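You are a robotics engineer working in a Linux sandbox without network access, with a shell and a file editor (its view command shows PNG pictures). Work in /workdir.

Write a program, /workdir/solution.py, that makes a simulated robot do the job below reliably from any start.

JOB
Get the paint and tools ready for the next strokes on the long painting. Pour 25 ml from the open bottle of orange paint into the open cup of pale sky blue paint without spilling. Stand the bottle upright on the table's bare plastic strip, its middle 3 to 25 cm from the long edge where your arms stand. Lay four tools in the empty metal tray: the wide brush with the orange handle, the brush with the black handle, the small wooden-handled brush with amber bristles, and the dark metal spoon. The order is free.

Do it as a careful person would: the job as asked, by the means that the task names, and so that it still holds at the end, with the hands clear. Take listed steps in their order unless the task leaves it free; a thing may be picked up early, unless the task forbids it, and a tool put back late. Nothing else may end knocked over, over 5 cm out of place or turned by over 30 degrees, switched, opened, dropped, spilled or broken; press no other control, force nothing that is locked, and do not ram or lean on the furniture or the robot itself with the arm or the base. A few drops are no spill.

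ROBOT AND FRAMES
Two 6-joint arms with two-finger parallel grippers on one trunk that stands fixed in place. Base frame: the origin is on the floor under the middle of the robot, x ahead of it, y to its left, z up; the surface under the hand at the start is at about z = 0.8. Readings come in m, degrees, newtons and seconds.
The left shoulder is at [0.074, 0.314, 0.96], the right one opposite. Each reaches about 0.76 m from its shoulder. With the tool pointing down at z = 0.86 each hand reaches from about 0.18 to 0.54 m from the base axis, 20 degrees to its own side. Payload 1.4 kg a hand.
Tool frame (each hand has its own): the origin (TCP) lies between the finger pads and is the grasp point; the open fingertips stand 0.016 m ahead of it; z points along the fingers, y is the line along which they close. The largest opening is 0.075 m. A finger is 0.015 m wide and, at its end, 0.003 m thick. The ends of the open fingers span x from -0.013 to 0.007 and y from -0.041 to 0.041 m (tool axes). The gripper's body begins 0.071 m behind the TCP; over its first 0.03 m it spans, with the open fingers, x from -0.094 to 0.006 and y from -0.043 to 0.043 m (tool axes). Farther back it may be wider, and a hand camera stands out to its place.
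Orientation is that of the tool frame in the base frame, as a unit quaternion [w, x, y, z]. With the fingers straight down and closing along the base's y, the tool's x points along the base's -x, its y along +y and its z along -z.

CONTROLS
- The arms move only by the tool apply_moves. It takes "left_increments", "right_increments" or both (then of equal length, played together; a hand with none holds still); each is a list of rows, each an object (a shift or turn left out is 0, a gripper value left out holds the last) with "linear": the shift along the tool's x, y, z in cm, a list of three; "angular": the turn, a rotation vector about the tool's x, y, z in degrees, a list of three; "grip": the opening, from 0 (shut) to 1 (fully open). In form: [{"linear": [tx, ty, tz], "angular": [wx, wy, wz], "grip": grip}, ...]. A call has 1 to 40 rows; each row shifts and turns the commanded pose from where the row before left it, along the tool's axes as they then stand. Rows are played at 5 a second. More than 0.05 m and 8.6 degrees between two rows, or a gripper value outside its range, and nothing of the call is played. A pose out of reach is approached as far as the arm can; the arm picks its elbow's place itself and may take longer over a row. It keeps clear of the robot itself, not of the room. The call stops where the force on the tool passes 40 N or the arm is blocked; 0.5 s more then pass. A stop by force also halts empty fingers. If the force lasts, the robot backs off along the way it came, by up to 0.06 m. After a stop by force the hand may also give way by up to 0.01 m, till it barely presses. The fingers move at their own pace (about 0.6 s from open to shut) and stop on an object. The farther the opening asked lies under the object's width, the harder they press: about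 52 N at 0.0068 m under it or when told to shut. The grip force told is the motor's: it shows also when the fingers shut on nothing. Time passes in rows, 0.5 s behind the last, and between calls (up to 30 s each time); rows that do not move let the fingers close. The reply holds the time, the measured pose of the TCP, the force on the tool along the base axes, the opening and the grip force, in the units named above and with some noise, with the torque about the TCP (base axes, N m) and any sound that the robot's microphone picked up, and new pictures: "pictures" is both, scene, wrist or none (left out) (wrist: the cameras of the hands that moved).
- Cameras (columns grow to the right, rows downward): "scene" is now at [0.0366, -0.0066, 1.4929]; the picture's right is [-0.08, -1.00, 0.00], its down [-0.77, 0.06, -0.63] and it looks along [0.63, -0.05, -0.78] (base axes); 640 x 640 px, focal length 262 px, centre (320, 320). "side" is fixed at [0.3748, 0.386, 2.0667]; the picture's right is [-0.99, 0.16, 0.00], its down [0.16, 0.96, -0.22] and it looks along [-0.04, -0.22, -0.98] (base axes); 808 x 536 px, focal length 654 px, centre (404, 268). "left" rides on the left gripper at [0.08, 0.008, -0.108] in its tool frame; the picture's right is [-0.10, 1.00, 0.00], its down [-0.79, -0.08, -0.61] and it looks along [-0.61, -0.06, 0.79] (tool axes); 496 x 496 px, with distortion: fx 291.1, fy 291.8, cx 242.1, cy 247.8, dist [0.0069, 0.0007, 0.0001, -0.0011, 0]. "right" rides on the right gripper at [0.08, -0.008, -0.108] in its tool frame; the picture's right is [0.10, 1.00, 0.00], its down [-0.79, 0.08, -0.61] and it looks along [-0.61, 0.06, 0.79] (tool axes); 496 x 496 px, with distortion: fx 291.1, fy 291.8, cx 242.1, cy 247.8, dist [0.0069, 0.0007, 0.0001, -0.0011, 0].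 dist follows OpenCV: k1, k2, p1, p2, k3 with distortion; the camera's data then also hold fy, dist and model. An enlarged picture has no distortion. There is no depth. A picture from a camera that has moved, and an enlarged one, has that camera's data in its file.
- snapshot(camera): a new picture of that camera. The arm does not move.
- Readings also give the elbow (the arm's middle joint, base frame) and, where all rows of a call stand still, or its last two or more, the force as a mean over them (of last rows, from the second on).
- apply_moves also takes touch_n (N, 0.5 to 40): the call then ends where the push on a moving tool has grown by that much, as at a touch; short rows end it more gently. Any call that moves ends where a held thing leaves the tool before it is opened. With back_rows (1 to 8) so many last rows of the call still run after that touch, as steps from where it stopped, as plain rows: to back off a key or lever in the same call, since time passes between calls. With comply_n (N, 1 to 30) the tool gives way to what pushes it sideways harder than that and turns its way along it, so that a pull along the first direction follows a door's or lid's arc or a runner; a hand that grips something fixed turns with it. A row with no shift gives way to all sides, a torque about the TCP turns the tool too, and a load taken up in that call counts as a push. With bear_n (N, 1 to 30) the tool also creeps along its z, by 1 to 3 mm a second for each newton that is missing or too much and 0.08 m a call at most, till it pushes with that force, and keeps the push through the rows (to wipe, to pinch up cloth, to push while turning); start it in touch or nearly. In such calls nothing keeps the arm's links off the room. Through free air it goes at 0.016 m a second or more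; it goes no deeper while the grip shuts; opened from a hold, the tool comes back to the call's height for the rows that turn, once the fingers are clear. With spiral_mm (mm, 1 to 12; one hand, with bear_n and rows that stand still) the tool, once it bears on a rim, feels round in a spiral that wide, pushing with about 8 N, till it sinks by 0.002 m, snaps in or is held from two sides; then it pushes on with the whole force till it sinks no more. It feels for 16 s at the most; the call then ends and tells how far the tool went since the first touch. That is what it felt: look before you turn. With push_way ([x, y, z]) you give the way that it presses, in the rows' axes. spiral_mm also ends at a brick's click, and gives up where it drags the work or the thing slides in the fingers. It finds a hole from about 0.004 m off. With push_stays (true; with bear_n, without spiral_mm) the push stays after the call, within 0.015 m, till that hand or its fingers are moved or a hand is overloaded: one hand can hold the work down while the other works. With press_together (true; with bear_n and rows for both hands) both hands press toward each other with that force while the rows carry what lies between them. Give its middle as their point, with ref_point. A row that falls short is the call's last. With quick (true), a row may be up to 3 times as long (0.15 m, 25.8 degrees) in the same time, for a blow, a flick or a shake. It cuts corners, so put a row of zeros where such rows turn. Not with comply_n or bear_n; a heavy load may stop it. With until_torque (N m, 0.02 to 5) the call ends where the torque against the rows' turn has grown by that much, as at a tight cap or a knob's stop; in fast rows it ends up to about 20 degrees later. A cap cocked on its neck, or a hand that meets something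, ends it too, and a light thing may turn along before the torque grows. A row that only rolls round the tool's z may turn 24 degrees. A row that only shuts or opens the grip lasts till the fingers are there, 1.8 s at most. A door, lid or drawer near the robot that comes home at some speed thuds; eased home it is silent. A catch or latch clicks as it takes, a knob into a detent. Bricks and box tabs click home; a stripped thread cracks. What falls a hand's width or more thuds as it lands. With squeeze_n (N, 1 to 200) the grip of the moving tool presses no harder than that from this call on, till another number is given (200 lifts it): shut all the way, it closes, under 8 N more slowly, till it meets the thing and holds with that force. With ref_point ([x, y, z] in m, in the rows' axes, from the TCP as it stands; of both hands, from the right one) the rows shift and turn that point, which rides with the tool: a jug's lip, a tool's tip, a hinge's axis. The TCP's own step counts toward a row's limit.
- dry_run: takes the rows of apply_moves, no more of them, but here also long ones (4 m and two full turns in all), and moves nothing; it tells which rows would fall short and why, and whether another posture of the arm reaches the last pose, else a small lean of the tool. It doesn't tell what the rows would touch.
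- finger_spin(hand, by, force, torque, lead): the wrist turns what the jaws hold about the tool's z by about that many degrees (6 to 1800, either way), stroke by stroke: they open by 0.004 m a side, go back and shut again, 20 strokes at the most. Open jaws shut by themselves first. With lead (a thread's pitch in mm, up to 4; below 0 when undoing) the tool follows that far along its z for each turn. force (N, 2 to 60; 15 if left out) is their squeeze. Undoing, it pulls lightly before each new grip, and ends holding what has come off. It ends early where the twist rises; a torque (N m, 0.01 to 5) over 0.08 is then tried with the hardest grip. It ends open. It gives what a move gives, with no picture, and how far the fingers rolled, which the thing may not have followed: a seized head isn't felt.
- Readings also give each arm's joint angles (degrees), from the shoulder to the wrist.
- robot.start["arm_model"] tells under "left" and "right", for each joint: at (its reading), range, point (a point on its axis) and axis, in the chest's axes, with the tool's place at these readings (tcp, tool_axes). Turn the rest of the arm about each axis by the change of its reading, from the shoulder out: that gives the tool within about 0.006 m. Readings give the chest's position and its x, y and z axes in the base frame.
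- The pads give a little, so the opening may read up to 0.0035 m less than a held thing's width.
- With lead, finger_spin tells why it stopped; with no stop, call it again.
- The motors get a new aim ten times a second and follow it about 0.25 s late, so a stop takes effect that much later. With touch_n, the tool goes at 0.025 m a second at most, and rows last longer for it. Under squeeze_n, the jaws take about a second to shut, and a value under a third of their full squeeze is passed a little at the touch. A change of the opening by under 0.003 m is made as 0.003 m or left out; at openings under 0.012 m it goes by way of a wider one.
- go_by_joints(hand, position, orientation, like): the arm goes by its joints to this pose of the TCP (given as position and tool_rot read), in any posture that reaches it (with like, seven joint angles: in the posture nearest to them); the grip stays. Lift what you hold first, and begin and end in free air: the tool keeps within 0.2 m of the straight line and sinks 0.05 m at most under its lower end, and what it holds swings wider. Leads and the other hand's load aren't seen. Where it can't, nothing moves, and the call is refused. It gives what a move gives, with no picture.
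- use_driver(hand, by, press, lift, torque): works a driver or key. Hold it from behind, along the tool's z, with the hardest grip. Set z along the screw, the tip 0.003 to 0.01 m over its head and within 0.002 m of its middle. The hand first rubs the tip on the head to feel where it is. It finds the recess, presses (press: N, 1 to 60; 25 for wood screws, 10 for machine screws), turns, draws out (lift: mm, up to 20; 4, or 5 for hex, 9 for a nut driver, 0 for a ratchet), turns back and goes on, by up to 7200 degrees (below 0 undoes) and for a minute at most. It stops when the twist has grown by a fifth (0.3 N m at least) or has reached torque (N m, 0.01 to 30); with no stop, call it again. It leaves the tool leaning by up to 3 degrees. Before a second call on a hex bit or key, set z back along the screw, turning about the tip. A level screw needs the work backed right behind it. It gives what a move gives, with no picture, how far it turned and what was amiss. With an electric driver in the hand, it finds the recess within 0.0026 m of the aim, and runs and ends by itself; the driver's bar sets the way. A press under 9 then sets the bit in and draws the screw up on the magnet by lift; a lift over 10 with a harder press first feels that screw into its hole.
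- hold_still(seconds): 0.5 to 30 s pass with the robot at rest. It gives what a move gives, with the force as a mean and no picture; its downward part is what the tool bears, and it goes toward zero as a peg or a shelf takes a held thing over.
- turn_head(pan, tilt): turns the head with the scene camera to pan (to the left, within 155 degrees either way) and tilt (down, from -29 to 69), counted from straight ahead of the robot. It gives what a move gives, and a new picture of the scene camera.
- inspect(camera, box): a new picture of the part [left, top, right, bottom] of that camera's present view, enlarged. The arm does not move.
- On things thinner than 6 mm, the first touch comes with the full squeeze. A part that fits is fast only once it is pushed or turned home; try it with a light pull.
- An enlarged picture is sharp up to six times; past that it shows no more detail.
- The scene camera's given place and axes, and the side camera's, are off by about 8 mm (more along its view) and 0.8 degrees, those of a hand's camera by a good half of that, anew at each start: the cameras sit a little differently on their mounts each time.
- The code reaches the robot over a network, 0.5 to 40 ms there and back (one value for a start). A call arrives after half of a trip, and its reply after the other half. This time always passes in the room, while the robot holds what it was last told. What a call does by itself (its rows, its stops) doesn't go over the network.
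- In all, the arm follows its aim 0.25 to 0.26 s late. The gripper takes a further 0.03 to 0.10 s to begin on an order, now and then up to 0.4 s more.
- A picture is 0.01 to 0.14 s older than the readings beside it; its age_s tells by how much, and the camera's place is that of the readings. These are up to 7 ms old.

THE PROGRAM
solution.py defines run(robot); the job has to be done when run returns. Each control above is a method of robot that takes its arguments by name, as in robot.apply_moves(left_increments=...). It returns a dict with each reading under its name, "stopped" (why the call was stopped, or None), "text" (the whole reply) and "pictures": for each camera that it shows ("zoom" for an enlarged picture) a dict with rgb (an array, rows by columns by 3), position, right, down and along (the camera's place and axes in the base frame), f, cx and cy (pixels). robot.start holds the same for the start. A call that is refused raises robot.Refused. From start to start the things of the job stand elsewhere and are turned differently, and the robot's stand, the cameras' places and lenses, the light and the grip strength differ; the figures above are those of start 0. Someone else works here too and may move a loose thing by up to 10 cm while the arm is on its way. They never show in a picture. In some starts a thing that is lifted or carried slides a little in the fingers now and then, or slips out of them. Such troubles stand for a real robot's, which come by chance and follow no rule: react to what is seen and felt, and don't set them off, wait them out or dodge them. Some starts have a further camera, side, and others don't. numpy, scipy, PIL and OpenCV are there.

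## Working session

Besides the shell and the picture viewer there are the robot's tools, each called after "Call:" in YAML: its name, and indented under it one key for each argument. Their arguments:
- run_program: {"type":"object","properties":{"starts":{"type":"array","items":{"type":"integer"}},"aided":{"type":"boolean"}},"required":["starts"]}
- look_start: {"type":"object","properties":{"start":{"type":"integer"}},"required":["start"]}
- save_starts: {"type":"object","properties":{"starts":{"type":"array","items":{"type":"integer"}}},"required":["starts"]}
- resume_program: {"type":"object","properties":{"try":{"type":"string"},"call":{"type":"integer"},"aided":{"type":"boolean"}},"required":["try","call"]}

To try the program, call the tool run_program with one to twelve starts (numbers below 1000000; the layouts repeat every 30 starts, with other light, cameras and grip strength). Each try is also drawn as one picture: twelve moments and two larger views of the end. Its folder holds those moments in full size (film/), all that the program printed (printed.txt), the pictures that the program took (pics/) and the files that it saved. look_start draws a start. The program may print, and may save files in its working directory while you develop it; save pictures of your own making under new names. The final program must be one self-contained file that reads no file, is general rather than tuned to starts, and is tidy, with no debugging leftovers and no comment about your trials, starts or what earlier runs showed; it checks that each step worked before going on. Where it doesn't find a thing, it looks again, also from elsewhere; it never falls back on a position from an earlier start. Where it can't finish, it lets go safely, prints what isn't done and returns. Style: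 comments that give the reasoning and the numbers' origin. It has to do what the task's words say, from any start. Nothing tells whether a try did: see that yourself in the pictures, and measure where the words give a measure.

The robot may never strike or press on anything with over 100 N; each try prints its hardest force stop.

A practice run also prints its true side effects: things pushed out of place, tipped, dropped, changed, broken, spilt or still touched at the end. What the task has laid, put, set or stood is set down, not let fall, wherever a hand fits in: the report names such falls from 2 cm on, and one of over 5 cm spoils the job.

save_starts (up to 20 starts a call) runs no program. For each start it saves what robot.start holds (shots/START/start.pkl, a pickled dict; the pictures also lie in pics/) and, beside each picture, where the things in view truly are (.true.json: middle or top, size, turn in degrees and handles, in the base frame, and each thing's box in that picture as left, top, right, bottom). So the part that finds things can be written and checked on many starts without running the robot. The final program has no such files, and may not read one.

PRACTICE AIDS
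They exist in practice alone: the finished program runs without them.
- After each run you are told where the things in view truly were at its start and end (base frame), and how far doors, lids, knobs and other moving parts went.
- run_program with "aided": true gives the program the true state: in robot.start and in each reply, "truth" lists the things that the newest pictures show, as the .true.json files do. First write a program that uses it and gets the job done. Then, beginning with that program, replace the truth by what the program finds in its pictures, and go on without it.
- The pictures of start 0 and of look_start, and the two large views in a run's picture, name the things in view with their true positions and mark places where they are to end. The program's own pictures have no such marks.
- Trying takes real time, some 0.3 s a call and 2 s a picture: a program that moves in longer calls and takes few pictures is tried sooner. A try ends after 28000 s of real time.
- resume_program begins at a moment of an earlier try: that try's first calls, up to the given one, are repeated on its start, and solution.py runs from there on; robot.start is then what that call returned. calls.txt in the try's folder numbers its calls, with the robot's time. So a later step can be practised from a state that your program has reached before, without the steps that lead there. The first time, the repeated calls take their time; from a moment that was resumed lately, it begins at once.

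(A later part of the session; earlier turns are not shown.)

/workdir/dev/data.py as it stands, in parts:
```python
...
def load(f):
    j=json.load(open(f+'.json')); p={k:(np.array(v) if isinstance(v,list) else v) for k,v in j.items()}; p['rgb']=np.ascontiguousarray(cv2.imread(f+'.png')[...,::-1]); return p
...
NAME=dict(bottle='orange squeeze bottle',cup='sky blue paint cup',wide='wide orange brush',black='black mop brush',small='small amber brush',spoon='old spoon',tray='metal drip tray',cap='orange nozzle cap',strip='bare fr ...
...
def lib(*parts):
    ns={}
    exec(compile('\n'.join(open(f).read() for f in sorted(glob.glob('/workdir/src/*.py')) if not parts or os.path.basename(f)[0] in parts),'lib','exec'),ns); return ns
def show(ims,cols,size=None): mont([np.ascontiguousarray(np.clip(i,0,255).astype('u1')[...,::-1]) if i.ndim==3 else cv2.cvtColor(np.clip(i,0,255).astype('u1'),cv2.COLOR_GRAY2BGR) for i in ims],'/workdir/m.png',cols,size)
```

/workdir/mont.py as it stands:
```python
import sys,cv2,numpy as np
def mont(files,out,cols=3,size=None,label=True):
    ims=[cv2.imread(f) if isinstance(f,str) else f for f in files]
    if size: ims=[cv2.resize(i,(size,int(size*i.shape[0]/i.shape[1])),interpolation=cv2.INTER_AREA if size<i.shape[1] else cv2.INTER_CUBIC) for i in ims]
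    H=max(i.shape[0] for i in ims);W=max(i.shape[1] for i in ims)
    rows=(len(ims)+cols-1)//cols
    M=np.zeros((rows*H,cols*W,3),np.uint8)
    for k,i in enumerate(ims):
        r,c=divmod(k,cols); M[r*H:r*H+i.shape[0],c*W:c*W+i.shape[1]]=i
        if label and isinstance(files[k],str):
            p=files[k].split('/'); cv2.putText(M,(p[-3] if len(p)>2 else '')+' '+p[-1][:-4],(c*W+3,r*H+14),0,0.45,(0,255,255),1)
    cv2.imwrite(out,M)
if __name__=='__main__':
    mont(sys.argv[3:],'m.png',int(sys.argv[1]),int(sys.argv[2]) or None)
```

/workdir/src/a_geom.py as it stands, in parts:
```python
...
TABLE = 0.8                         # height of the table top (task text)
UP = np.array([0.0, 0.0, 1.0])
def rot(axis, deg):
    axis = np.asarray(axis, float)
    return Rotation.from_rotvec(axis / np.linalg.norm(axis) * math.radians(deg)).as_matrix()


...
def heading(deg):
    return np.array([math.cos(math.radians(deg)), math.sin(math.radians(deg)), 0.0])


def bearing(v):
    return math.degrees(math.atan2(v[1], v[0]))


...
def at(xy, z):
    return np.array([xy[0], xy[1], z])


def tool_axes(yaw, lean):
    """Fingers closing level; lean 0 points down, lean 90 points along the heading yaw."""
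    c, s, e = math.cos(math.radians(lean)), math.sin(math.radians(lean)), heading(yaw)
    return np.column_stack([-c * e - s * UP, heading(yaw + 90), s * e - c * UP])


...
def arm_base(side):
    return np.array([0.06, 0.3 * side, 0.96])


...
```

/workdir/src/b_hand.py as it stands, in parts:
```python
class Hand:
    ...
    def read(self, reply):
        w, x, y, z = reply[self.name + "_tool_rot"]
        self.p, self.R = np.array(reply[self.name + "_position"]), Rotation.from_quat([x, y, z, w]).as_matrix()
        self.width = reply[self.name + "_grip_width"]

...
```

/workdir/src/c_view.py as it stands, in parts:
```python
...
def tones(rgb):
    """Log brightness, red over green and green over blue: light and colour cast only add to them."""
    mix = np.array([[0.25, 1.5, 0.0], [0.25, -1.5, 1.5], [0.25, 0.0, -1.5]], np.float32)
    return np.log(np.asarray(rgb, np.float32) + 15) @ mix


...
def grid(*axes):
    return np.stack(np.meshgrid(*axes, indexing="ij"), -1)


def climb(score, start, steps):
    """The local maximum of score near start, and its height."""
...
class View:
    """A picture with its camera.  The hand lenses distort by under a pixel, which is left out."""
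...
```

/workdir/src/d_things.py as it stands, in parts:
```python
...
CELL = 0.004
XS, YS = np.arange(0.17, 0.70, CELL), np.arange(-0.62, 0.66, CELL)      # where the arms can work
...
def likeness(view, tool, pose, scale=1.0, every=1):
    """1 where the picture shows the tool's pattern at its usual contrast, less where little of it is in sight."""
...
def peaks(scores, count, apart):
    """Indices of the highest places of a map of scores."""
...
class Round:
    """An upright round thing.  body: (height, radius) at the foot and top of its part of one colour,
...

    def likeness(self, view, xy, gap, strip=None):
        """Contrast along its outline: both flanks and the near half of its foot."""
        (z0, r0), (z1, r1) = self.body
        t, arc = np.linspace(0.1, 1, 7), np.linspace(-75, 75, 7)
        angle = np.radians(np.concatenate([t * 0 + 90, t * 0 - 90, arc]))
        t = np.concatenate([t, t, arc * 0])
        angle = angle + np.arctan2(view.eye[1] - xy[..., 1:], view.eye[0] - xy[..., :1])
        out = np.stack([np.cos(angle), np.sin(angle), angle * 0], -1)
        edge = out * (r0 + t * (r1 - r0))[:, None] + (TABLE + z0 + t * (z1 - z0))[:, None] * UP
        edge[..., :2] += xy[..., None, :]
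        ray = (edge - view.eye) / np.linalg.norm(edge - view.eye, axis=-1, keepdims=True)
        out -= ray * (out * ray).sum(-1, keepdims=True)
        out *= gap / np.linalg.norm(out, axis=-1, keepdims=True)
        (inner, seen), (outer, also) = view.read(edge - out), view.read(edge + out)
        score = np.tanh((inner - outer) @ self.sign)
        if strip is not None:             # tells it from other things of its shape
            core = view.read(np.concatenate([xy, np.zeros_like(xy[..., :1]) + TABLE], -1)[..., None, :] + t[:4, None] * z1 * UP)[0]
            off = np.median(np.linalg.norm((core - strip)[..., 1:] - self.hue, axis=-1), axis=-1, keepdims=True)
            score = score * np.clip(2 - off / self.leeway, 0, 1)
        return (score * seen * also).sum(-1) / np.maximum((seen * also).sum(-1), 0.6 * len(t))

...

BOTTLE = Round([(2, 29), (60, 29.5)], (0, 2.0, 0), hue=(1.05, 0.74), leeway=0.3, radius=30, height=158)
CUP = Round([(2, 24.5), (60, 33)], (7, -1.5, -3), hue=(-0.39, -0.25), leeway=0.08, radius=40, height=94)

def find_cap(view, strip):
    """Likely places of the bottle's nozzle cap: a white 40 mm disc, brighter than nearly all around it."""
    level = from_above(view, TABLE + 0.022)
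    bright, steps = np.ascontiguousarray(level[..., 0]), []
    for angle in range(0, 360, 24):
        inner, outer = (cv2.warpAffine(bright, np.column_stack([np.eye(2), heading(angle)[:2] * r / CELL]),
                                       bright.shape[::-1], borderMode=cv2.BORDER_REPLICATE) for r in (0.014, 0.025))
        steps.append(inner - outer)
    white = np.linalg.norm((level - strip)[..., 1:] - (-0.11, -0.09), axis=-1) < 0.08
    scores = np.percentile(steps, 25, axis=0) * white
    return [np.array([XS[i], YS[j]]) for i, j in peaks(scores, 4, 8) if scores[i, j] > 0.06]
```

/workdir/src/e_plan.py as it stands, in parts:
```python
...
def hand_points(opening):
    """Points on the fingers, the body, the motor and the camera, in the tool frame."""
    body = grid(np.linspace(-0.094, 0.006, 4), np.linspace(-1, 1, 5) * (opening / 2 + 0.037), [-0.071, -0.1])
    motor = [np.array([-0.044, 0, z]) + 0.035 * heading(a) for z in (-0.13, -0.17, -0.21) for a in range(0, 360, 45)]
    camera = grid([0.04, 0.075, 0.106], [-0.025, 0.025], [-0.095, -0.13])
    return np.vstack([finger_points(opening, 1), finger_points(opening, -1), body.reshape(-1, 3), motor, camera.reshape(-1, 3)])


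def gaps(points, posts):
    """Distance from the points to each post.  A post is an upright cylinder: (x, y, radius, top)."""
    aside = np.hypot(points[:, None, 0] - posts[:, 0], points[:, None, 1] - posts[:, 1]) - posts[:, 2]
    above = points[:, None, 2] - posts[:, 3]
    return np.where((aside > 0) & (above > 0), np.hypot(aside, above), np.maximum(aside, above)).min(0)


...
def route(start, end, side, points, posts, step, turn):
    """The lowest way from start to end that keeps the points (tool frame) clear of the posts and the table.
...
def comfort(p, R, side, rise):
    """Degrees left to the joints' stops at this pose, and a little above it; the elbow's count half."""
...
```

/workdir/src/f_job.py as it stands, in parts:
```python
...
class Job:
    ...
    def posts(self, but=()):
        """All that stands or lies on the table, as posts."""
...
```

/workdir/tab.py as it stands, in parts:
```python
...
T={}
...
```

View /workdir/runs/013_start16/film.png

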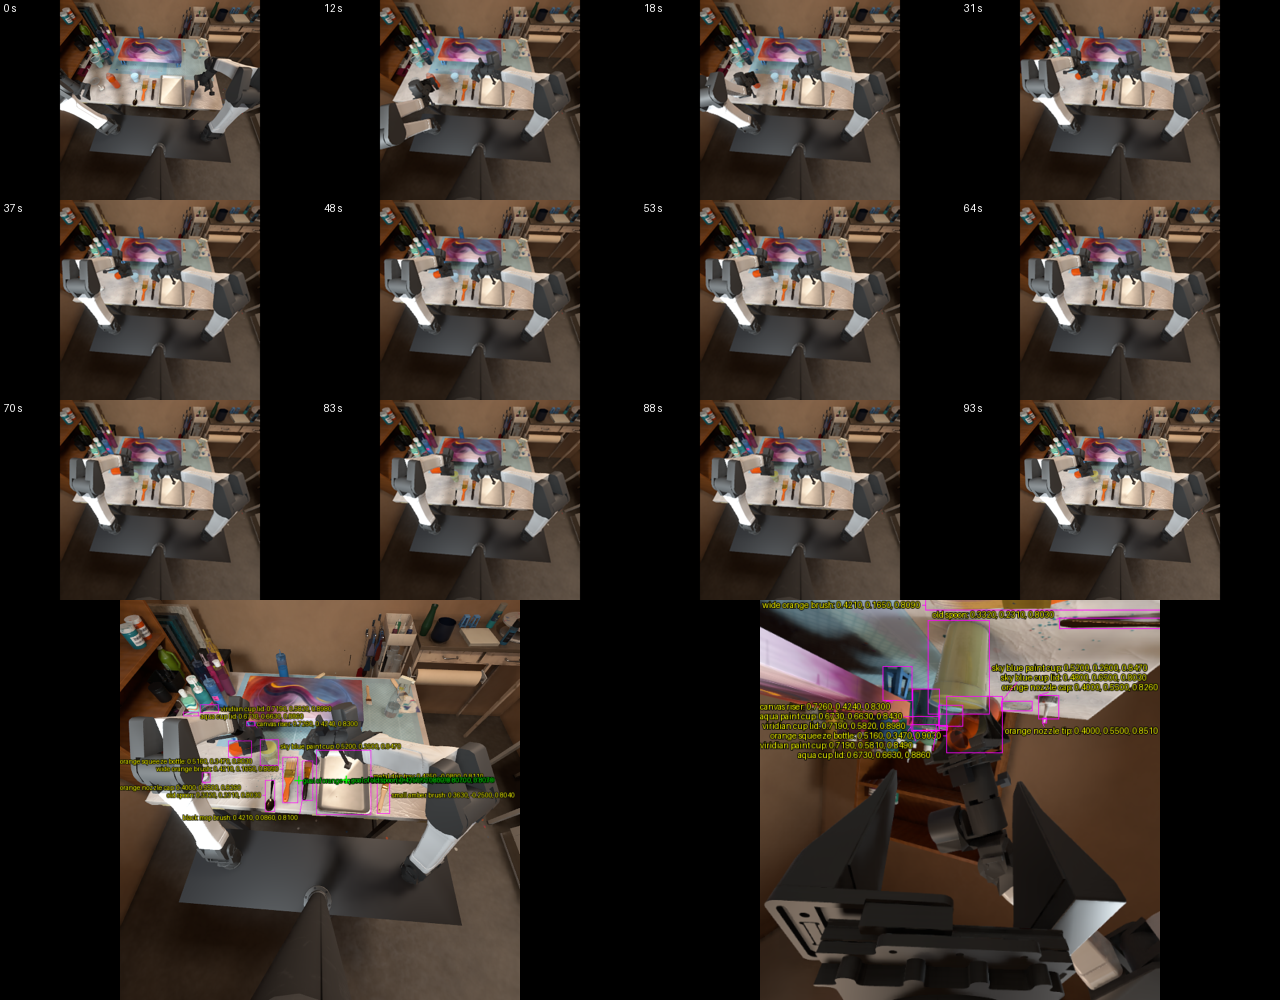

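```bash
cd /workdir && ls runs/012_start16/pics | grep png | tr '\n' ' '; cat > /tmp/a.py <<'E'
from data import *
F=['runs/012_start16/pics/'+f for f in sorted(os.listdir('runs/012_start16/pics')) if f.endswith('png')]
G=['runs/013_start16/pics/'+f+'.png' for f in '064_zoom 080_zoom 094_zoom 110_zoom 113_zoom 111_left 115_zoom'.split()]
sc=[f for f in F if 'zoom' in f and json.load(open(f[:-4]+'.json'))['position'][2]>1.3]
lf=[f for f in F if 'left' in f and '000' not in f]
print(sc,lf)
mont(G+sc+lf[:3],'m.png',4,400)
E
./py /tmp/a.py
```

```text
000_left.png 000_right.png 000_scene.png 000_side.png 002_right.png 013_left.png 020_left.png 020_scene.png 021_zoom.png 024_zoom.png 028_zoom.png 031_zoom.png 035_zoom.png 038_zoom.png 042_zoom.png 045_zoom.png 048_zoom.png 052_zoom.png 055_zoom.png 059_zoom.png 060_zoom.png 061_left.png 063_zoom.png 066_zoom.png 068_zoom.png 071_zoom.png 072_zoom.png ['runs/012_start16/pics/060_zoom.png', 'runs/012_start16/pics/072_zoom.png'] ['runs/012_start16/pics/013_left.png', 'runs/012_start16/pics/020_left.png', 'runs/012_start16/pics/061_left.png']
```

View /workdir/m.png

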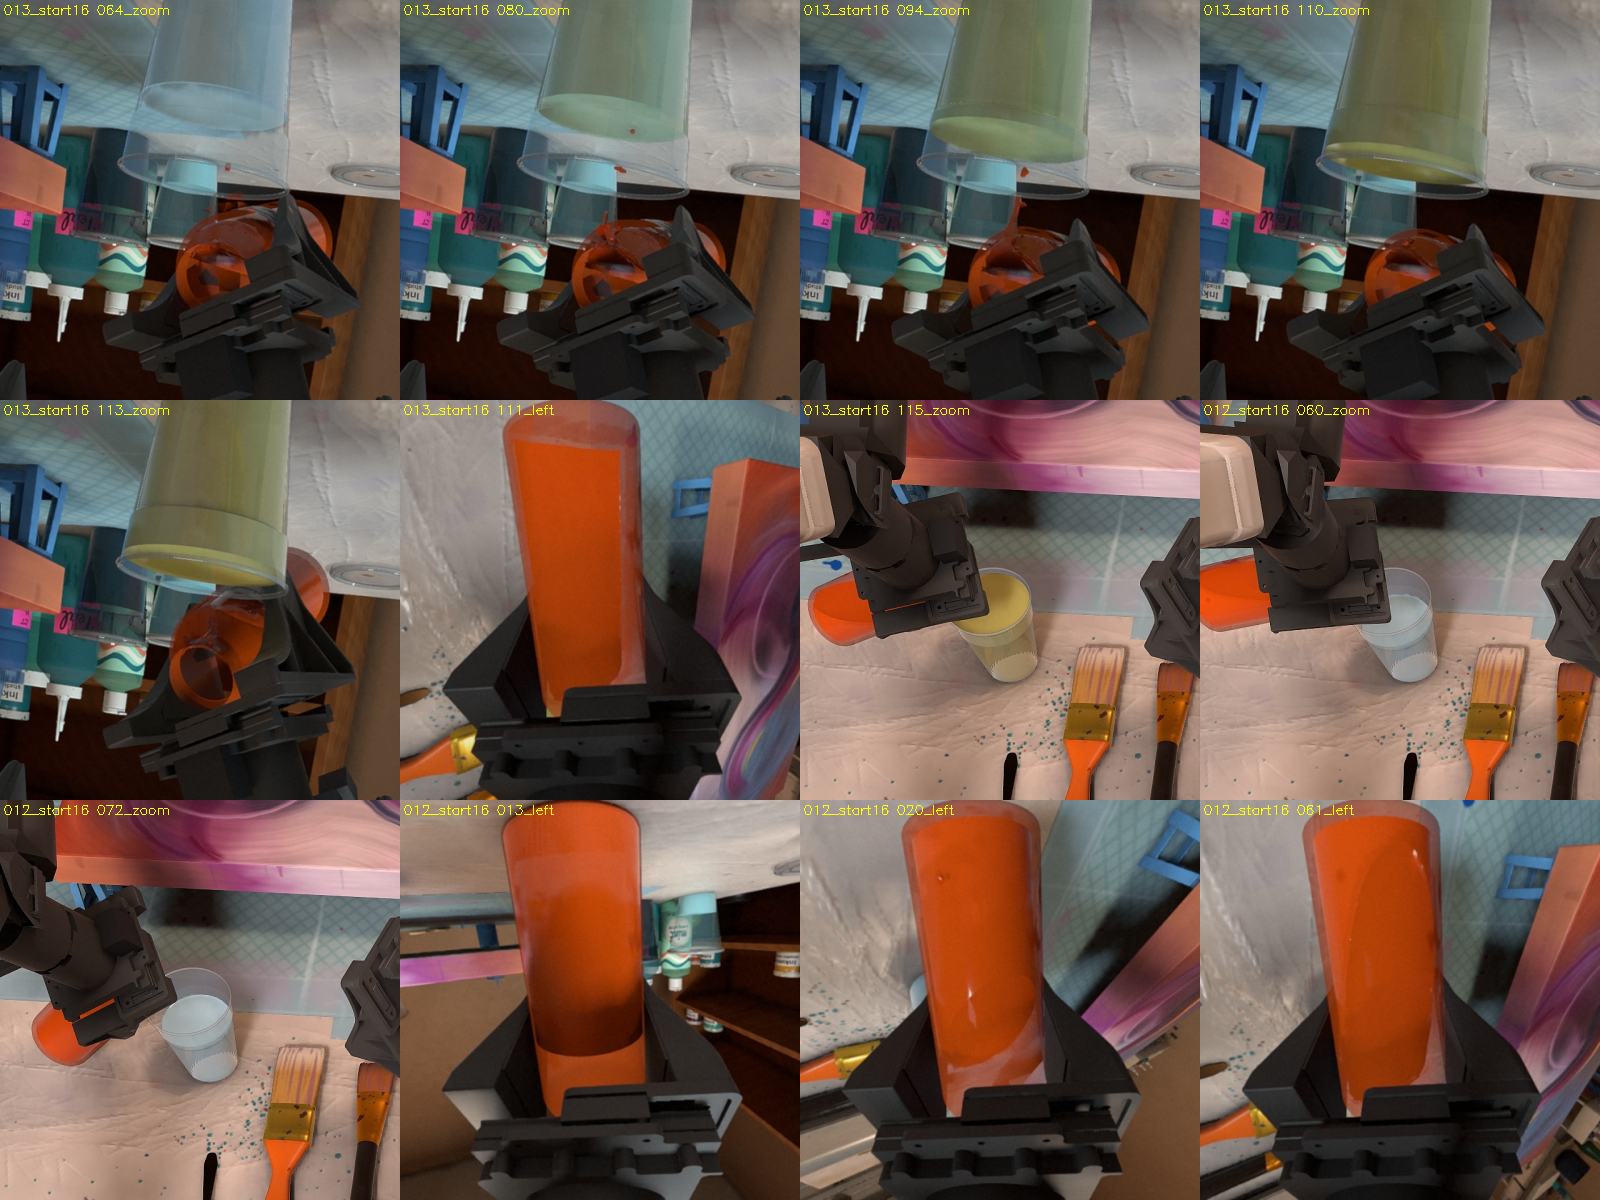

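```bash
cd /workdir && ./py dev/feas.py; cat tab.py; cat > /tmp/a.py <<'E'
from data import *
from tab import T
for s in range(30):
    t=T[s][1]; g=lambda k:np.array(t[NAME[k]]['centre'][:2]) if isinstance(t,dict) else None
    print(s,*[k+str(g(k).round(2)) for k in ('bottle','cup','spoon','wide','tray','strip')])
E
./py /tmp/a.py
```

```text
(0.45, 0.21)  cols sigma [15, 0, -15, -30, -45, -60, -75, -90]
  -45     1/19    12/26    21/19    29/10    34/0     30/0     16/0    -15/0  
  -60    -1/19    14/26    28/19    41/10    38/0     33/0     19/0      8/0  
  -75    -2/19    16/26    34/19    47/10    37/0     31/0     27/0     11/0  
  -90    -1/19    19/26    39/19    46/10    40/0     31/0     25/0      4/0  
 -105    -4/19    11/26    22/19    30/10    32/0     33/0     24/0      2/0  
 -120   -14/19    -4/26     5/19    14/10    19/0     24/0     26/0      2/0  
(0.594, 0.293)  cols sigma [15, 0, -15, -30, -45, -60, -75, -90]
  -45   -99/19   -99/26    -3/19    21/10    38/0     33/0     20/0     10/0  
  -60   -99/19   -99/26     9/19    35/10    53/0     43/0     33/0     27/0  
  -75   -99/19   -99/26    17/19    45/10    50/0     49/0     46/0     25/0  
  -90   -99/19   -99/26    20/19    33/10    35/0     37/0     39/0     22/0  
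 -105   -99/19   -99/26   -99/19    18/10    22/0     27/0     33/0     22/0  
 -120   -99/19   -99/26   -99/19   -99/10    10/0     17/0     27/0     24/0  
import pickle,json,glob,os,numpy as np
names=['orange squeeze bottle','sky blue paint cup','wide orange brush','black mop brush','small amber brush','old spoon','metal drip tray','orange nozzle cap','sky blue cup lid','bare front strip']
T={}
for s in sorted(int(x) for x in os.listdir('shots')):
    d=pickle.load(open(f'shots/{s}/start.pkl','rb'))
    th={}
    for f in glob.glob(f'shots/{s}/pics/*.true.json'):
        for t in json.load(open(f))['things']: th[t['name']]=t
    T[s]=(d,th)
if __name__=='__main__':
  for n in names:
    print(n)
    for s,(d,th) in T.items():
        t=th.get(n)
        print('  ',s,None if t is None else (t.get('centre',t.get('top')),t['size'],t['yaw'],t.get('tilt')))
  for s,(d,th) in T.items():
    print(s,list(d['pictures']),d['left_position'],d['right_position'],d['head pan, tilt'],d['chest position'],d['pictures']['scene']['f'],[n for n in th if n not in names])Traceback (most recent call last):
  File "/tmp/a.py", line 5, in <module>
    print(s,*[k+str(g(k).round(2)) for k in ('bottle','cup','spoon','wide','tray','strip')])
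                    ~^^^
  File "/tmp/a.py", line 4, in <lambda>
    t=T[s][1]; g=lambda k:np.array(t[NAME[k]]['centre'][:2]) if isinstance(t,dict) else None
                                   ~~~~~~~~~~^^^^^^^^^^
KeyError: 'centre'
```

```bash
cd /workdir && cat > /tmp/a.py <<'E'
from data import *
from tab import T
for s in range(30):
    t=T[s][1]; g=lambda k:np.array(t[NAME[k]].get('centre',t[NAME[k]].get('top'))[:2]) if NAME[k] in t else np.zeros(2)
    print(s,*[k[:3]+str(g(k).round(2)) for k in ('bottle','cup','spoon','wide','tray','strip')], t[NAME['strip']]['yaw'])
print(T[0][1][NAME['strip']]); print([ (n,t.get('centre',t.get('top')),t['size']) for n,t in T[0][1].items()])
E
./py /tmp/a.py
```

```text
0 bot[0.54 0.44] cup[0.52 0.21] spo[0.34 0.25] wid[0.42 0.13] tra[ 0.42 -0.13] str[0.41 0.08] -90.0
1 bot[0.45 0.39] cup[0.52 0.26] spo[0.36 0.29] wid[0.42 0.16] tra[ 0.41 -0.06] str[0.41 0.13] -90.0
2 bot[0.53 0.38] cup[0.52 0.26] spo[0.38 0.3 ] wid[0.42 0.16] tra[ 0.42 -0.08] str[0.41 0.13] -90.0
3 bot[0.52 0.26] cup[0.52 0.16] spo[0.3  0.18] wid[0.42 0.06] tra[ 0.42 -0.17] str[0.41 0.03] -90.0
4 bot[0.46 0.23] cup[0.56 0.18] spo[0.35 0.24] wid[0.47 0.06] tra[ 0.48 -0.18] str[0.46 0.03] -90.0
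5 bot[0.48 0.42] cup[0.52 0.26] spo[0.37 0.37] wid[0.42 0.16] tra[ 0.42 -0.07] str[0.41 0.13] -90.0
6 bot[0.51 0.34] cup[0.48 0.24] spo[0.34 0.21] wid[0.42 0.07] tra[ 0.42 -0.18] str[0.41 0.03] -90.0
7 bot[0.5  0.41] cup[0.53 0.21] spo[0.36 0.25] wid[0.39 0.11] tra[ 0.39 -0.17] str[0.41 0.08] -90.0
8 bot[0.42 0.38] cup[0.48 0.22] spo[0.36 0.24] wid[0.42 0.12] tra[ 0.41 -0.15] str[0.41 0.08] -90.0
9 bot[0.49 0.44] cup[0.45 0.21] spo[0.3  0.27] wid[0.37 0.12] tra[ 0.38 -0.13] str[0.36 0.08] -90.0
10 bot[0.54 0.34] cup[0.51 0.22] spo[0.41 0.32] wid[0.47 0.12] tra[ 0.48 -0.13] str[0.46 0.08] -90.0
11 bot[0.37 0.45] cup[0.47 0.26] spo[0.31 0.36] wid[0.37 0.16] tra[ 0.38 -0.08] str[0.36 0.13] -90.0
12 bot[0.38 0.4 ] cup[0.47 0.26] spo[0.26 0.3 ] wid[0.37 0.16] tra[ 0.38 -0.08] str[0.36 0.13] -90.0
13 bot[0.48 0.34] cup[0.52 0.21] spo[0.35 0.29] wid[0.43 0.1 ] tra[ 0.42 -0.13] str[0.41 0.08] -90.0
14 bot[0.5  0.39] cup[0.52 0.21] spo[0.34 0.25] wid[0.46 0.13] tra[ 0.43 -0.15] str[0.41 0.08] -90.0
15 bot[0.49 0.4 ] cup[0.46 0.26] spo[0.33 0.32] wid[0.42 0.16] tra[ 0.38 -0.08] str[0.41 0.13] -90.0
16 bot[0.44 0.42] cup[0.52 0.26] spo[0.33 0.23] wid[0.42 0.16] tra[ 0.42 -0.08] str[0.41 0.13] -90.0
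17 bot[0.38 0.45] cup[0.49 0.33] spo[0.34 0.26] wid[0.42 0.16] tra[ 0.43 -0.12] str[0.41 0.13] -90.0
18 bot[0.42 0.27] cup[0.59 0.29] spo[0.41 0.16] wid[0.45 0.05] tra[ 0.48 -0.18] str[0.46 0.03] -90.0
19 bot[0.37 0.4 ] cup[0.45 0.3 ] spo[0.34 0.2 ] wid[0.37 0.12] tra[ 0.34 -0.12] str[0.36 0.08] -90.0
20 bot[0.38 0.46] cup[0.52 0.26] spo[0.34 0.3 ] wid[0.42 0.16] tra[ 0.42 -0.1 ] str[0.41 0.13] -90.0
21 bot[0.52 0.41] cup[0.53 0.3 ] spo[0.34 0.31] wid[0.42 0.16] tra[ 0.41 -0.08] str[0.41 0.13] -90.0
22 bot[0.48 0.45] cup[0.51 0.33] spo[0.38 0.29] wid[0.42 0.16] tra[ 0.42 -0.08] str[0.41 0.13] -90.0
23 bot[0.46 0.31] cup[0.47 0.21] spo[0.31 0.37] wid[0.37 0.12] tra[ 0.38 -0.13] str[0.36 0.08] -90.0
24 bot[0.45 0.38] cup[0.52 0.16] spo[0.33 0.19] wid[0.42 0.06] tra[ 0.42 -0.18] str[0.41 0.03] -90.0
25 bot[0.51 0.26] cup[0.47 0.16] spo[0.33 0.24] wid[0.42 0.06] tra[ 0.42 -0.18] str[0.41 0.03] -90.0
26 bot[0.44 0.36] cup[0.48 0.17] spo[0.36 0.26] wid[0.36 0.08] tra[ 0.38 -0.18] str[0.36 0.03] -90.0
27 bot[0.47 0.43] cup[0.58 0.28] spo[0.43 0.28] wid[0.44 0.18] tra[ 0.48 -0.08] str[0.46 0.13] -90.0
28 bot[0.41 0.37] cup[0.52 0.16] spo[0.36 0.21] wid[0.42 0.06] tra[ 0.42 -0.18] str[0.41 0.03] -90.0
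29 bot[0.46 0.42] cup[0.47 0.26] spo[0.32 0.28] wid[0.33 0.17] tra[ 0.38 -0.08] str[0.36 0.13] -90.0
{'name': 'bare front strip', 'top': [0.41, 0.081, 0.8], 'size': [1.16, 0.25], 'yaw': -90.0}
[('orange squeeze bottle', [0.539, 0.444, 0.879], [0.06, 0.06, 0.158]), ('sky blue paint cup', [0.52, 0.21, 0.847], [0.079, 0.079, 0.094]), ('bare front strip', [0.41, 0.081, 0.8], [1.16, 0.25]), ('wide orange brush', [0.417, 0.127, 0.809], [0.236, 0.05, 0.018]), ('metal drip tray', [0.425, -0.13, 0.811], [0.305, 0.215, 0.022]), ('black mop brush', [0.421, 0.036, 0.81], [0.21, 0.038, 0.021]), ('small amber brush', [0.428, -0.35, 0.804], [0.164, 0.028, 0.008]), ('old spoon', [0.343, 0.254, 0.803], [0.155, 0.039, 0.011]), ('orange nozzle tip', [0.4, 0.5, 0.851], [0.01, 0.009, 0.011]), ('orange nozzle cap', [0.4, 0.5, 0.826], [0.041, 0.041, 0.053]), ('sky blue cup lid', [0.48, 0.6, 0.803], [0.086, 0.086, 0.007]), ('canvas riser', [0.73, -0.192, 0.83], [0.045, 0.045, 0.06]), ('aqua cup lid', [0.673, 0.613, 0.886], [0.088, 0.088, 0.007]), ('aqua paint cup', [0.673, 0.613, 0.843], [0.081, 0.081, 0.086]), ('viridian cup lid', [0.719, 0.532, 0.898], [0.081, 0.081, 0.007]), ('viridian paint cup', [0.719, 0.531, 0.849], [0.074, 0.074, 0.098])]
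```

```bash
cd /workdir && cat > /tmp/a.py <<'E'
from data import *
globals().update(lib())
ims=[]
for f in ['runs/012_start16/pics/013_left','runs/012_start16/pics/061_left','runs/012_start16/pics/060_zoom','runs/012_start16/pics/072_zoom']:
    v=View(load(f)); t=v.tones
    ims+=[v.rgb,(t[...,1]+0.5)*90,(t[...,2]+0.7)*70]
show(ims,6,330)
v=View(load('runs/012_start16/pics/013_left'))
for r in (40,110,200,340):
    print(r,np.round(v.tones[r,120:175:2,1],1)); print(r,np.round(v.tones[r,285:310:1,1],1))
E
./py /tmp/a.py
```

```text
40 [0.3 0.3 0.4 0.8 0.9 0.9 1.  1.1 1.2 1.2 1.2 1.2 1.2 1.2 1.2 1.3 1.2 1.2 1.3 1.3 1.3 1.3 1.3 1.3 1.3 1.3 1.3 1.3]
40 [1.1 1.1 1.1 1.  1.  1.  0.9 0.8 0.8 0.7 0.6 0.6 0.5 0.3 0.2 0.1 0.1 0.1 0.1 0.1 0.1 0.1 0.1 0.1 0.1]
110 [0.3 0.3 0.3 0.3 0.4 0.3 0.3 0.4 0.6 0.8 0.9 1.1 1.2 1.2 1.2 1.1 1.  1.  1.1 1.1 1.1 1.1 1.1 1.1 1.2 1.2 1.1 1.1]
110 [ 1.1  1.1  1.1  1.2  1.2  1.2  1.1  1.1  1.   0.9  0.7  0.6  0.6  0.4  0.2 -0.  -0.1 -0.2 -0.2 -0.2 -0.2 -0.2 -0.2 -0.2 -0.2]
200 [0.8 0.8 0.8 0.8 0.8 0.8 0.8 0.8 0.7 0.7 0.7 0.7 0.7 0.7 0.7 0.8 0.9 0.8 0.8 0.8 0.9 1.  1.1 1.2 1.2 1.2 1.2 1.3]
200 [ 1.3  1.3  1.3  1.3  1.3  1.3  1.3  1.3  1.3  1.2  1.2  1.1  1.   0.9  0.8  0.5  0.2  0.  -0.1 -0.2 -0.2 -0.2 -0.2 -0.2 -0.2]
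340 [0.1 0.2 0.2 0.2 0.2 0.2 0.2 0.2 0.3 0.2 0.3 0.3 0.3 0.3 0.2 0.2 0.3 0.2 0.2 0.3 0.3 0.3 0.3 0.3 0.3 0.5 1.1 1.2]
340 [1.2 1.2 1.2 1.2 1.2 1.2 1.2 1.2 1.2 1.2 1.2 1.2 1.2 1.2 1.2 1.2 1.2 1.2 1.  0.8 0.6 0.4 0.3 0.3 0.3]
```

View /workdir/m.png

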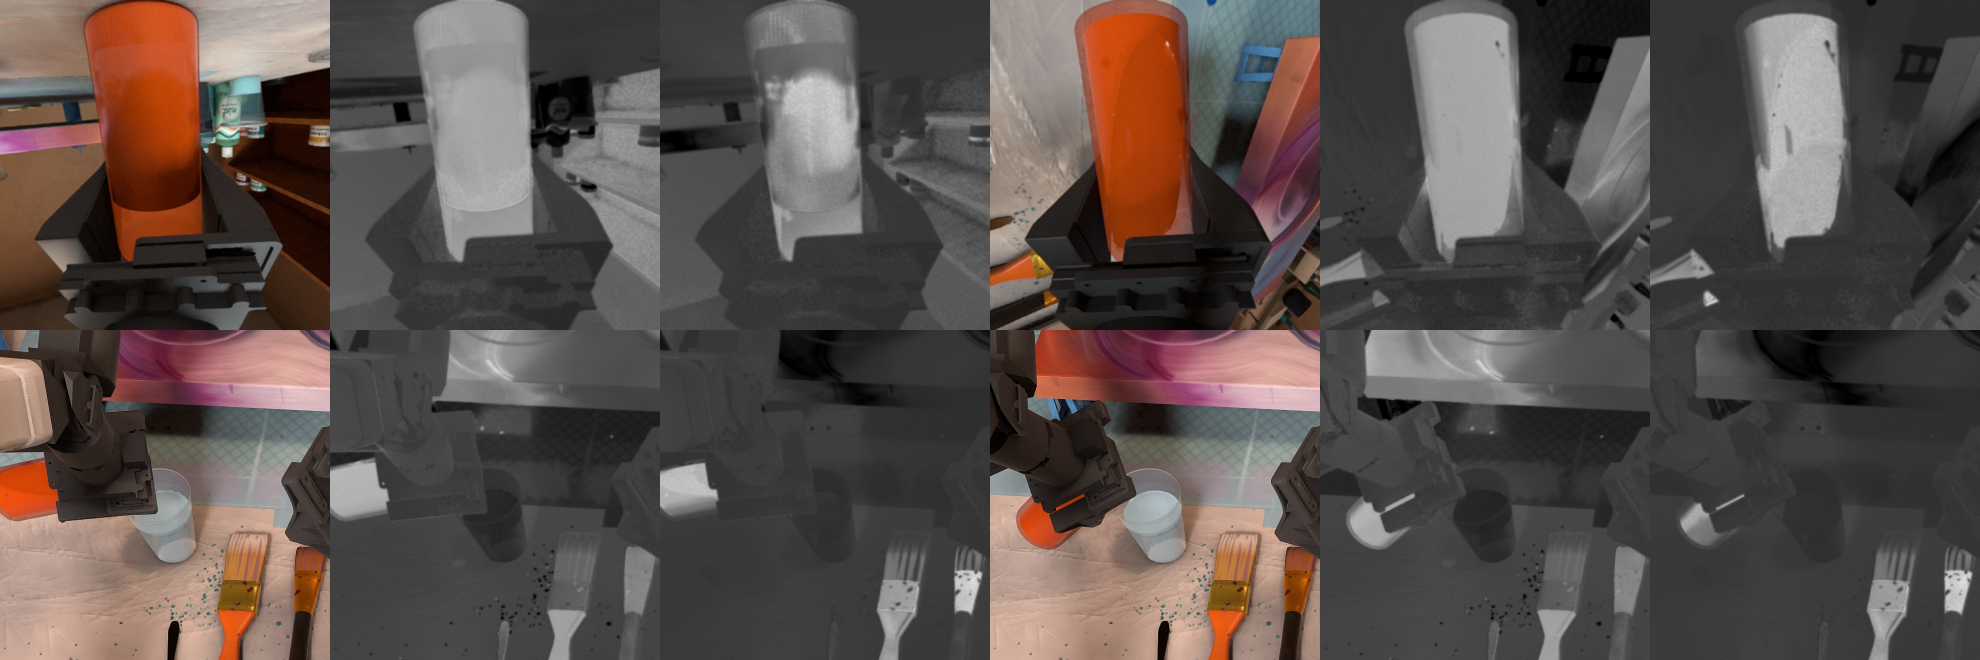

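```bash
cd /workdir && python3 - <<'E'
import re
s=open('src/d_things.py').read()
a=s.index('    def likeness(self, view, xy, gap, strip=None):'); b=s.index('BOTTLE = Round(')
s=s[:a]+'''    def likeness(self, view, foot, gap, axis=UP, strip=None):
        """Contrast along its outline, both flanks and the near half of its foot; foot: one or many places."""
        (z0, r0), (z1, r1) = self.body
        t, arc = np.linspace(0.1, 1, 7), np.radians(np.linspace(-75, 75, 7))
        foot = np.asarray(foot)[..., None, :]
        toward = (view.eye - foot) @ (np.eye(3) - np.outer(axis, axis))
        far = np.linalg.norm(toward, axis=-1, keepdims=True)
        angle = np.concatenate([t * 0 + 1, t * 0 - 1, arc * 2 / np.pi])[:, None] * np.arccos(np.minimum(r0 / far, 1))
        t = np.concatenate([t, t, arc * 0])[:, None]
        out = (toward * np.cos(angle) + np.cross(axis, toward) * np.sin(angle)) / far
        edge = foot + out * (r0 + t * (r1 - r0)) + (z0 + t * (z1 - z0)) * axis
        ray = (edge - view.eye) / np.linalg.norm(edge - view.eye, axis=-1, keepdims=True)
        out -= ray * (out * ray).sum(-1, keepdims=True)
        out *= gap / np.linalg.norm(out, axis=-1, keepdims=True)
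        (inner, seen), (outer, also) = view.read(edge - out), view.read(edge + out)
        score = np.tanh((inner - outer) @ self.sign)
        if strip is not None:             # tells it from other things of its shape
            core = view.read(foot + t[:4] * z1 * axis)[0]
            off = np.median(np.linalg.norm((core - strip)[..., 1:] - self.hue, axis=-1), axis=-1, keepdims=True)
            score = score * np.clip(2 - off / self.leeway, 0, 1)
        return (score * seen * also).sum(-1) / np.maximum((seen * also).sum(-1), 0.6 * len(t))

    def fit(self, view, xy, strip=None):
        for gap in (0.004, 0.001):
            xy, _ = climb(lambda x: self.likeness(view, at(x, TABLE), gap), xy, np.full(2, gap))
        return xy, float(self.likeness(view, at(xy, TABLE), 0.003, strip=strip))

    def find(self, view, strip):
        scores = self.likeness(view, grid(XS, YS, [TABLE])[:, :, 0], 0.004, strip=strip)
        return max((self.fit(view, (XS[i], YS[j]), strip) for i, j in peaks(scores, 3, 8)), key=lambda fit: fit[1])


'''+s[b:]
s=s.replace('''def find_cap(''','''def spot_bottle(view, foot, axis, shifts):
    """The bottle's foot, axis and likeness in one picture; shifts: three spans within which to search."""
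    line, steps = foot - view.eye, [np.linspace(-1, 1, 2 * round(np.linalg.norm(span) / 0.004) + 1) for span in shifts]
    near = grid(*steps).reshape(-1, 3)
    x = (*near[BOTTLE.likeness(view, foot + near @ shifts, 0.004, axis).argmax()], 0)
    for gap in (0.003, 0.001):
        x, _ = climb(lambda x: BOTTLE.likeness(view, foot + x[:3] @ shifts, gap, rot(line, x[3]) @ axis)
                     - 0.02 * (x[:3] @ x[:3] + (x[3] / 6)**2), x, np.array([*(gap / np.linalg.norm(shifts, axis=1)), 2]))
    foot, axis = foot + x[:3] @ shifts, rot(line, x[3]) @ axis
    return foot, axis, float(BOTTLE.likeness(view, foot, 0.003, axis))


def find_edge(table):
    """The x of the table's near edge, where the dark floor ends and the bright strip begins."""
    bright = np.median(table[:, np.abs(YS - 0.08) < 0.35, 0], axis=1)
    rise = bright[3:] - bright[:-3]
    return XS[rise[XS[:-3] < 0.42].argmax()] + 1.5 * CELL


def find_cap(''')
open('src/d_things.py','w').write(s)

s=open('src/e_plan.py').read()
s+='''

# ---------------------------------------------------------------- how to take, tip and stand the bottle
HOLD = 0.085                              # up the bottle: lower, the hand's camera would meet the table
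BACKS = (0.11, 0.055, 0.0)                # the first look, the second, and the hold
NECK = 0.018                              # radius of the bottle's mouth


def holding_pose(foot, yaw, lean, back=0.0):
    """The fingers round the upright bottle, 12 mm past its axis; or so far back, with its foot in view."""
    return foot + (HOLD + 0.15 * back) * UP + (0.012 - back) * heading(yaw), tool_axes(yaw, lean - 80 * back)


def bottle_points(lean):
    """Points on the held bottle, in the tool frame."""
    p, R = holding_pose(np.zeros(3), 0, lean)
    rings = [(0, 0.03), (0.045, 0.03), (0.09, 0.03), (0.135, 0.03), (BOTTLE.height, NECK)]
    return (np.array([z * UP + r * heading(a) for z, r in rings for a in range(0, 360, 45)]) - p) @ R


def plan_hold(xy, posts, leans=(69, 62, 55)):
    """The best way for the left hand to the bottle at xy: (merit, clearance, yaw, lean).

    Over 69 degrees of lean the camera meets the table, under 55 the hand meets the bottle's neck.
    """
    points, options = hand_points(0.075), []
    for swing in range(-60, 61, 10):
        yaw = bearing(at(xy, 0) - arm_base(1)) + swing
        for lean in leans:
            poses = [holding_pose(at(xy, TABLE), yaw, lean, back) for back in BACKS]
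            ease = min(comfort(p, R, 1, 0.04) for p, R in poses)
            if ease > 1:
                clear = min(gaps(points @ R.T + p, posts).min() for p, R in poses)
                merit = 400 * min(clear, 0.012) + 80 * min(clear, 0.035) + 0.4 * min(ease, 8) - 0.02 * abs(swing)
                options.append((merit + 0.04 * lean, clear, yaw, lean))
    return max(options, default=None)


def plan_stand(edge, bare, posts, lean):
    """Where to stand the bottle, as (xy, yaw): on bare strip, well inside the 3 to 25 cm that are asked for."""
    options = []
    for xy in grid(edge + np.arange(0.08, 0.201, 0.02), np.arange(-0.08, 0.47, 0.025)).reshape(-1, 2):
        room = gaps(at(xy, TABLE)[None], posts).min() - BOTTLE.radius
        plan = plan_hold(xy, posts, [lean]) if room > 0.02 else None
        if plan is not None:
            merit = plan[0] + 100 * min(room, 0.05) - 25 * abs(xy[0] - edge - 0.14) + 3 * bare(xy)
            options.append((merit, xy, plan[2]))
    return max(options, key=lambda option: option[0])[1:] if options else None


def lip_place(cup, way, tilt):
    """Where the lip is to be: a little short of the cup's middle, the bottle's body 22 mm clear of the rim."""
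    over = np.interp(tilt, (40, 50, 60, 70, 80), (0.078, 0.064, 0.054, 0.047, 0.042))
    return at(cup, TABLE + CUP.height + over) - 0.010 * heading(way)


def pouring_pose(cup, lean, way, twist, tilt):
    """The hand with the bottle tipped toward the heading way; twist: the hand's yaw against that heading."""
    p, R = holding_pose(-BOTTLE.height * UP - NECK * heading(way), way + twist, lean)
    tip = rot(heading(way + 90), tilt)
    return lip_place(cup, way, tilt) + tip @ p, tip @ R


def plan_pour(cup, lean, posts):
    """The best (way, twist).  Tipped across the head camera's view, the bottle's foot and the cup's foot show."""
    points, options = np.vstack([hand_points(0.06), bottle_points(lean)]), []
    across = bearing(cup) - 110
    for way in across + np.arange(-40, 41, 10):
        for twist in range(0, 46, 5):
            poses = [pouring_pose(cup, lean, way, twist, tilt) for tilt in (40, 55, 70, 88)]
            ease = min(comfort(p, R, 1, 0.02) for p, R in poses)
            if ease > 4:
                clear = min(gaps(points @ R.T + p, posts).min() for p, R in poses)
                merit = 300 * min(clear, 0.02) + 0.2 * min(ease, 20) - 0.04 * abs(way - across) - 0.04 * abs(twist - 20)
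                options.append((merit, way, twist))
    return max(options)[1:] if options else None
'''
open('src/e_plan.py','w').write(s)
E
cat > /tmp/p2.py <<'E'
from data import *
from tab import T
import time
globals().update(lib())
K={'wide brush':'wide','black brush':'black','small brush':'small','spoon':'spoon'}
j=Job.__new__(Job)
for s in range(30):
    t={k:T[s][1].get(n) for k,n in NAME.items()}; xy=lambda k:np.array(t[k]['centre'][:2])
    j.tools={n:np.array([*xy(k),t[k]['yaw']+180*(k=='spoon')]) for n,k in K.items() if t[k]}
    j.tray=np.array([*xy('tray'),t['tray']['yaw']]); j.bottle=xy('bottle'); j.cup=xy('cup'); j.cap=xy('cap') if t['cap'] else None
    t0=time.process_time(); m,c,yaw,lean=plan_hold(j.bottle,j.posts(['bottle'])); rad=bearing(at(j.bottle,0)-arm_base(1))
    ease=min(comfort(*holding_pose(at(j.bottle,TABLE),yaw,lean,b),1,0.04) for b in BACKS)
    way,tw=plan_pour(j.cup,lean,j.posts(['bottle'])); pts=np.vstack([hand_points(0.06),bottle_points(lean)])
    P=[pouring_pose(j.cup,lean,way,tw,x) for x in (40,55,70,88)]
    p,R=holding_pose(at(j.bottle,TABLE+0.035),yaw,lean)
    poses,lack=route((p,R),P[0],1,pts,j.posts(['bottle']),0.02,4); ax=R.T@UP
    edge=t['strip']['top'][0]-0.145; t1=time.process_time(); st=plan_stand(edge,lambda x:1,j.posts(['bottle']),lean); t2=time.process_time()
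    e=holding_pose(at(st[0],TABLE+0.035),st[1],lean); p2,l2=route(P[0],e,1,pts,j.posts(['bottle']),0.02,4)
    print(s,'clr %3.0f sw %3.0f lean %d ease %2.0f| way %4.0f tw %d ease %2.0f clr %2.0f | lack %2.0f n %d tilt %2.0f z %.2f | edge+%.2f y %.2f lack %2.0f tilt %2.0f t %.1f %.1f'%(c*1e3,yaw-rad,lean,ease,way,tw,min(comfort(*x,1,.02) for x in P),1e3*min(gaps(pts@R.T+p,j.posts(['bottle'])).min() for p,R in P),lack*1e3,len(poses),max(np.degrees(np.arccos((R@ax)[2].clip(-1,1))) for p,R in poses),max(p[2] for p,R in poses),st[0][0]-edge,st[0][1],l2*1e3,max(np.degrees(np.arccos((R@ax)[2].clip(-1,1))) for p,R in p2),t1-t0,t2-t1))
E
./py /tmp/p2.py
```

```text
0 clr  48 sw   0 lean 69 ease 31| way  -88 tw 15 ease 21 clr 13 | lack  0 n 33 tilt 40 z 0.97 | edge+0.14 y 0.40 lack  0 tilt 40 t 0.5 0.7
1 clr  37 sw   0 lean 69 ease 12| way  -83 tw 15 ease 23 clr 13 | lack  0 n 42 tilt 41 z 0.94 | edge+0.14 y 0.45 lack  0 tilt 41 t 0.3 1.2
2 clr  33 sw -40 lean 69 ease 36| way  -83 tw 15 ease 23 clr 13 | lack  0 n 18 tilt 40 z 0.93 | edge+0.14 y 0.45 lack  0 tilt 41 t 0.3 0.7
3 clr  14 sw -10 lean 69 ease 26| way  -93 tw 15 ease 18 clr 13 | lack  0 n 26 tilt 40 z 0.97 | edge+0.14 y 0.27 lack  0 tilt 39 t 0.4 1.3
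4 clr  38 sw   0 lean 55 ease 26| way -102 tw 20 ease 18 clr  9 | lack  0 n 22 tilt 40 z 0.92 | edge+0.14 y 0.24 lack  0 tilt 40 t 0.2 1.2
5 clr  42 sw   0 lean 55 ease 33| way  -93 tw 15 ease 21 clr 12 | lack  0 n 29 tilt 40 z 0.93 | edge+0.14 y -0.08 lack  0 tilt 40 t 0.4 0.8
6 clr  12 sw -20 lean 62 ease 35| way  -93 tw 10 ease 21 clr 15 | lack  0 n 27 tilt 40 z 0.97 | edge+0.14 y 0.35 lack  0 tilt 41 t 0.4 0.6
7 clr  50 sw   0 lean 69 ease 22| way  -88 tw 15 ease 20 clr 13 | lack  0 n 32 tilt 40 z 0.97 | edge+0.14 y 0.40 lack  0 tilt 40 t 0.4 0.8
8 clr  52 sw -10 lean 69 ease  9| way  -96 tw 10 ease 20 clr 16 | lack  0 n 42 tilt 40 z 0.95 | edge+0.14 y 0.40 lack  0 tilt 40 t 0.3 0.6
9 clr  52 sw   0 lean 69 ease 20| way  -85 tw 10 ease 19 clr 16 | lack  0 n 34 tilt 41 z 0.97 | edge+0.14 y 0.40 lack  0 tilt 40 t 0.5 0.6
10 clr  33 sw -20 lean 55 ease 46| way  -97 tw 15 ease 22 clr 12 | lack  0 n 23 tilt 40 z 0.93 | edge+0.18 y 0.37 lack  0 tilt 40 t 0.3 0.5
11 clr  40 sw -20 lean 69 ease 12| way  -81 tw 10 ease 20 clr 16 | lack  0 n 25 tilt 40 z 0.93 | edge+0.14 y 0.29 lack  0 tilt 52 t 0.4 0.8
12 clr  42 sw   0 lean 55 ease 16| way  -91 tw 10 ease 22 clr 14 | lack  0 n 28 tilt 40 z 0.92 | edge+0.14 y 0.29 lack  0 tilt 40 t 0.2 1.3
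13 clr  42 sw   0 lean 55 ease 29| way  -98 tw 15 ease 21 clr 12 | lack  0 n 27 tilt 40 z 0.93 | edge+0.18 y 0.40 lack  0 tilt 40 t 0.3 0.8
14 clr  48 sw   0 lean 69 ease 21| way  -88 tw 15 ease 21 clr 13 | lack  0 n 32 tilt 40 z 0.97 | edge+0.14 y 0.40 lack  0 tilt 40 t 0.4 1.0
15 clr  36 sw -20 lean 69 ease 26| way  -80 tw 10 ease 21 clr 16 | lack  0 n 26 tilt 40 z 0.97 | edge+0.14 y 0.45 lack  0 tilt 40 t 0.4 0.9
16 clr  67 sw   0 lean 69 ease 12| way  -83 tw 15 ease 23 clr 13 | lack  0 n 43 tilt 41 z 0.94 | edge+0.14 y 0.45 lack  0 tilt 41 t 0.3 1.3
17 clr  41 sw   0 lean 62 ease 12| way  -76 tw 10 ease 19 clr 15 | lack  0 n 35 tilt 41 z 0.92 | edge+0.14 y 0.45 lack  0 tilt 41 t 0.3 0.8
18 clr  82 sw -10 lean 69 ease  9| way  -84 tw 20 ease 16 clr 11 | lack  0 n 26 tilt 40 z 0.95 | edge+0.14 y 0.27 lack  0 tilt 40 t 0.3 1.0
19 clr  35 sw   0 lean 62 ease  9| way  -76 tw 10 ease 21 clr 15 | lack  0 n 33 tilt 40 z 0.92 | edge+0.14 y 0.40 lack  0 tilt 40 t 0.3 0.9
20 clr  33 sw -20 lean 69 ease 13| way  -83 tw 15 ease 23 clr 13 | lack  0 n 31 tilt 40 z 0.92 | edge+0.14 y 0.45 lack  0 tilt 41 t 0.3 1.0
21 clr  24 sw -20 lean 69 ease 32| way  -81 tw 15 ease 23 clr 13 | lack  0 n 25 tilt 40 z 0.97 | edge+0.14 y 0.45 lack  0 tilt 41 t 0.4 0.9
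22 clr  34 sw -10 lean 69 ease 22| way  -77 tw 10 ease 18 clr 16 | lack  0 n 30 tilt 40 z 0.97 | edge+0.14 y 0.45 lack  0 tilt 42 t 0.4 0.8
23 clr  17 sw -60 lean 62 ease 24| way  -96 tw 10 ease 22 clr 15 | lack  0 n 16 tilt 40 z 0.93 | edge+0.14 y 0.22 lack  0 tilt 43 t 0.3 0.7
24 clr  30 sw  10 lean 69 ease 13| way  -93 tw 15 ease 18 clr 13 | lack  0 n 36 tilt 41 z 0.97 | edge+0.14 y 0.27 lack  0 tilt 39 t 0.4 1.0
25 clr  22 sw -20 lean 69 ease 27| way -102 tw 10 ease 21 clr 16 | lack  0 n 26 tilt 40 z 0.97 | edge+0.14 y 0.32 lack  0 tilt 40 t 0.4 0.8
26 clr  36 sw   0 lean 62 ease 16| way -101 tw 10 ease 20 clr 15 | lack  0 n 45 tilt 41 z 0.94 | edge+0.20 y 0.37 lack  0 tilt 41 t 0.3 0.3
27 clr  55 sw   0 lean 69 ease 17| way  -85 tw 20 ease 19 clr 11 | lack  0 n 42 tilt 40 z 0.93 | edge+0.14 y 0.40 lack  0 tilt 40 t 0.2 1.0
28 clr  31 sw -10 lean 69 ease  8| way  -93 tw 15 ease 18 clr 13 | lack  0 n 31 tilt 40 z 0.92 | edge+0.14 y 0.32 lack  0 tilt 39 t 0.2 0.8
29 clr  41 sw   0 lean 69 ease 15| way  -81 tw 10 ease 20 clr 16 | lack  0 n 33 tilt 41 z 0.97 | edge+0.14 y 0.45 lack  0 tilt 40 t 0.5 0.8
```

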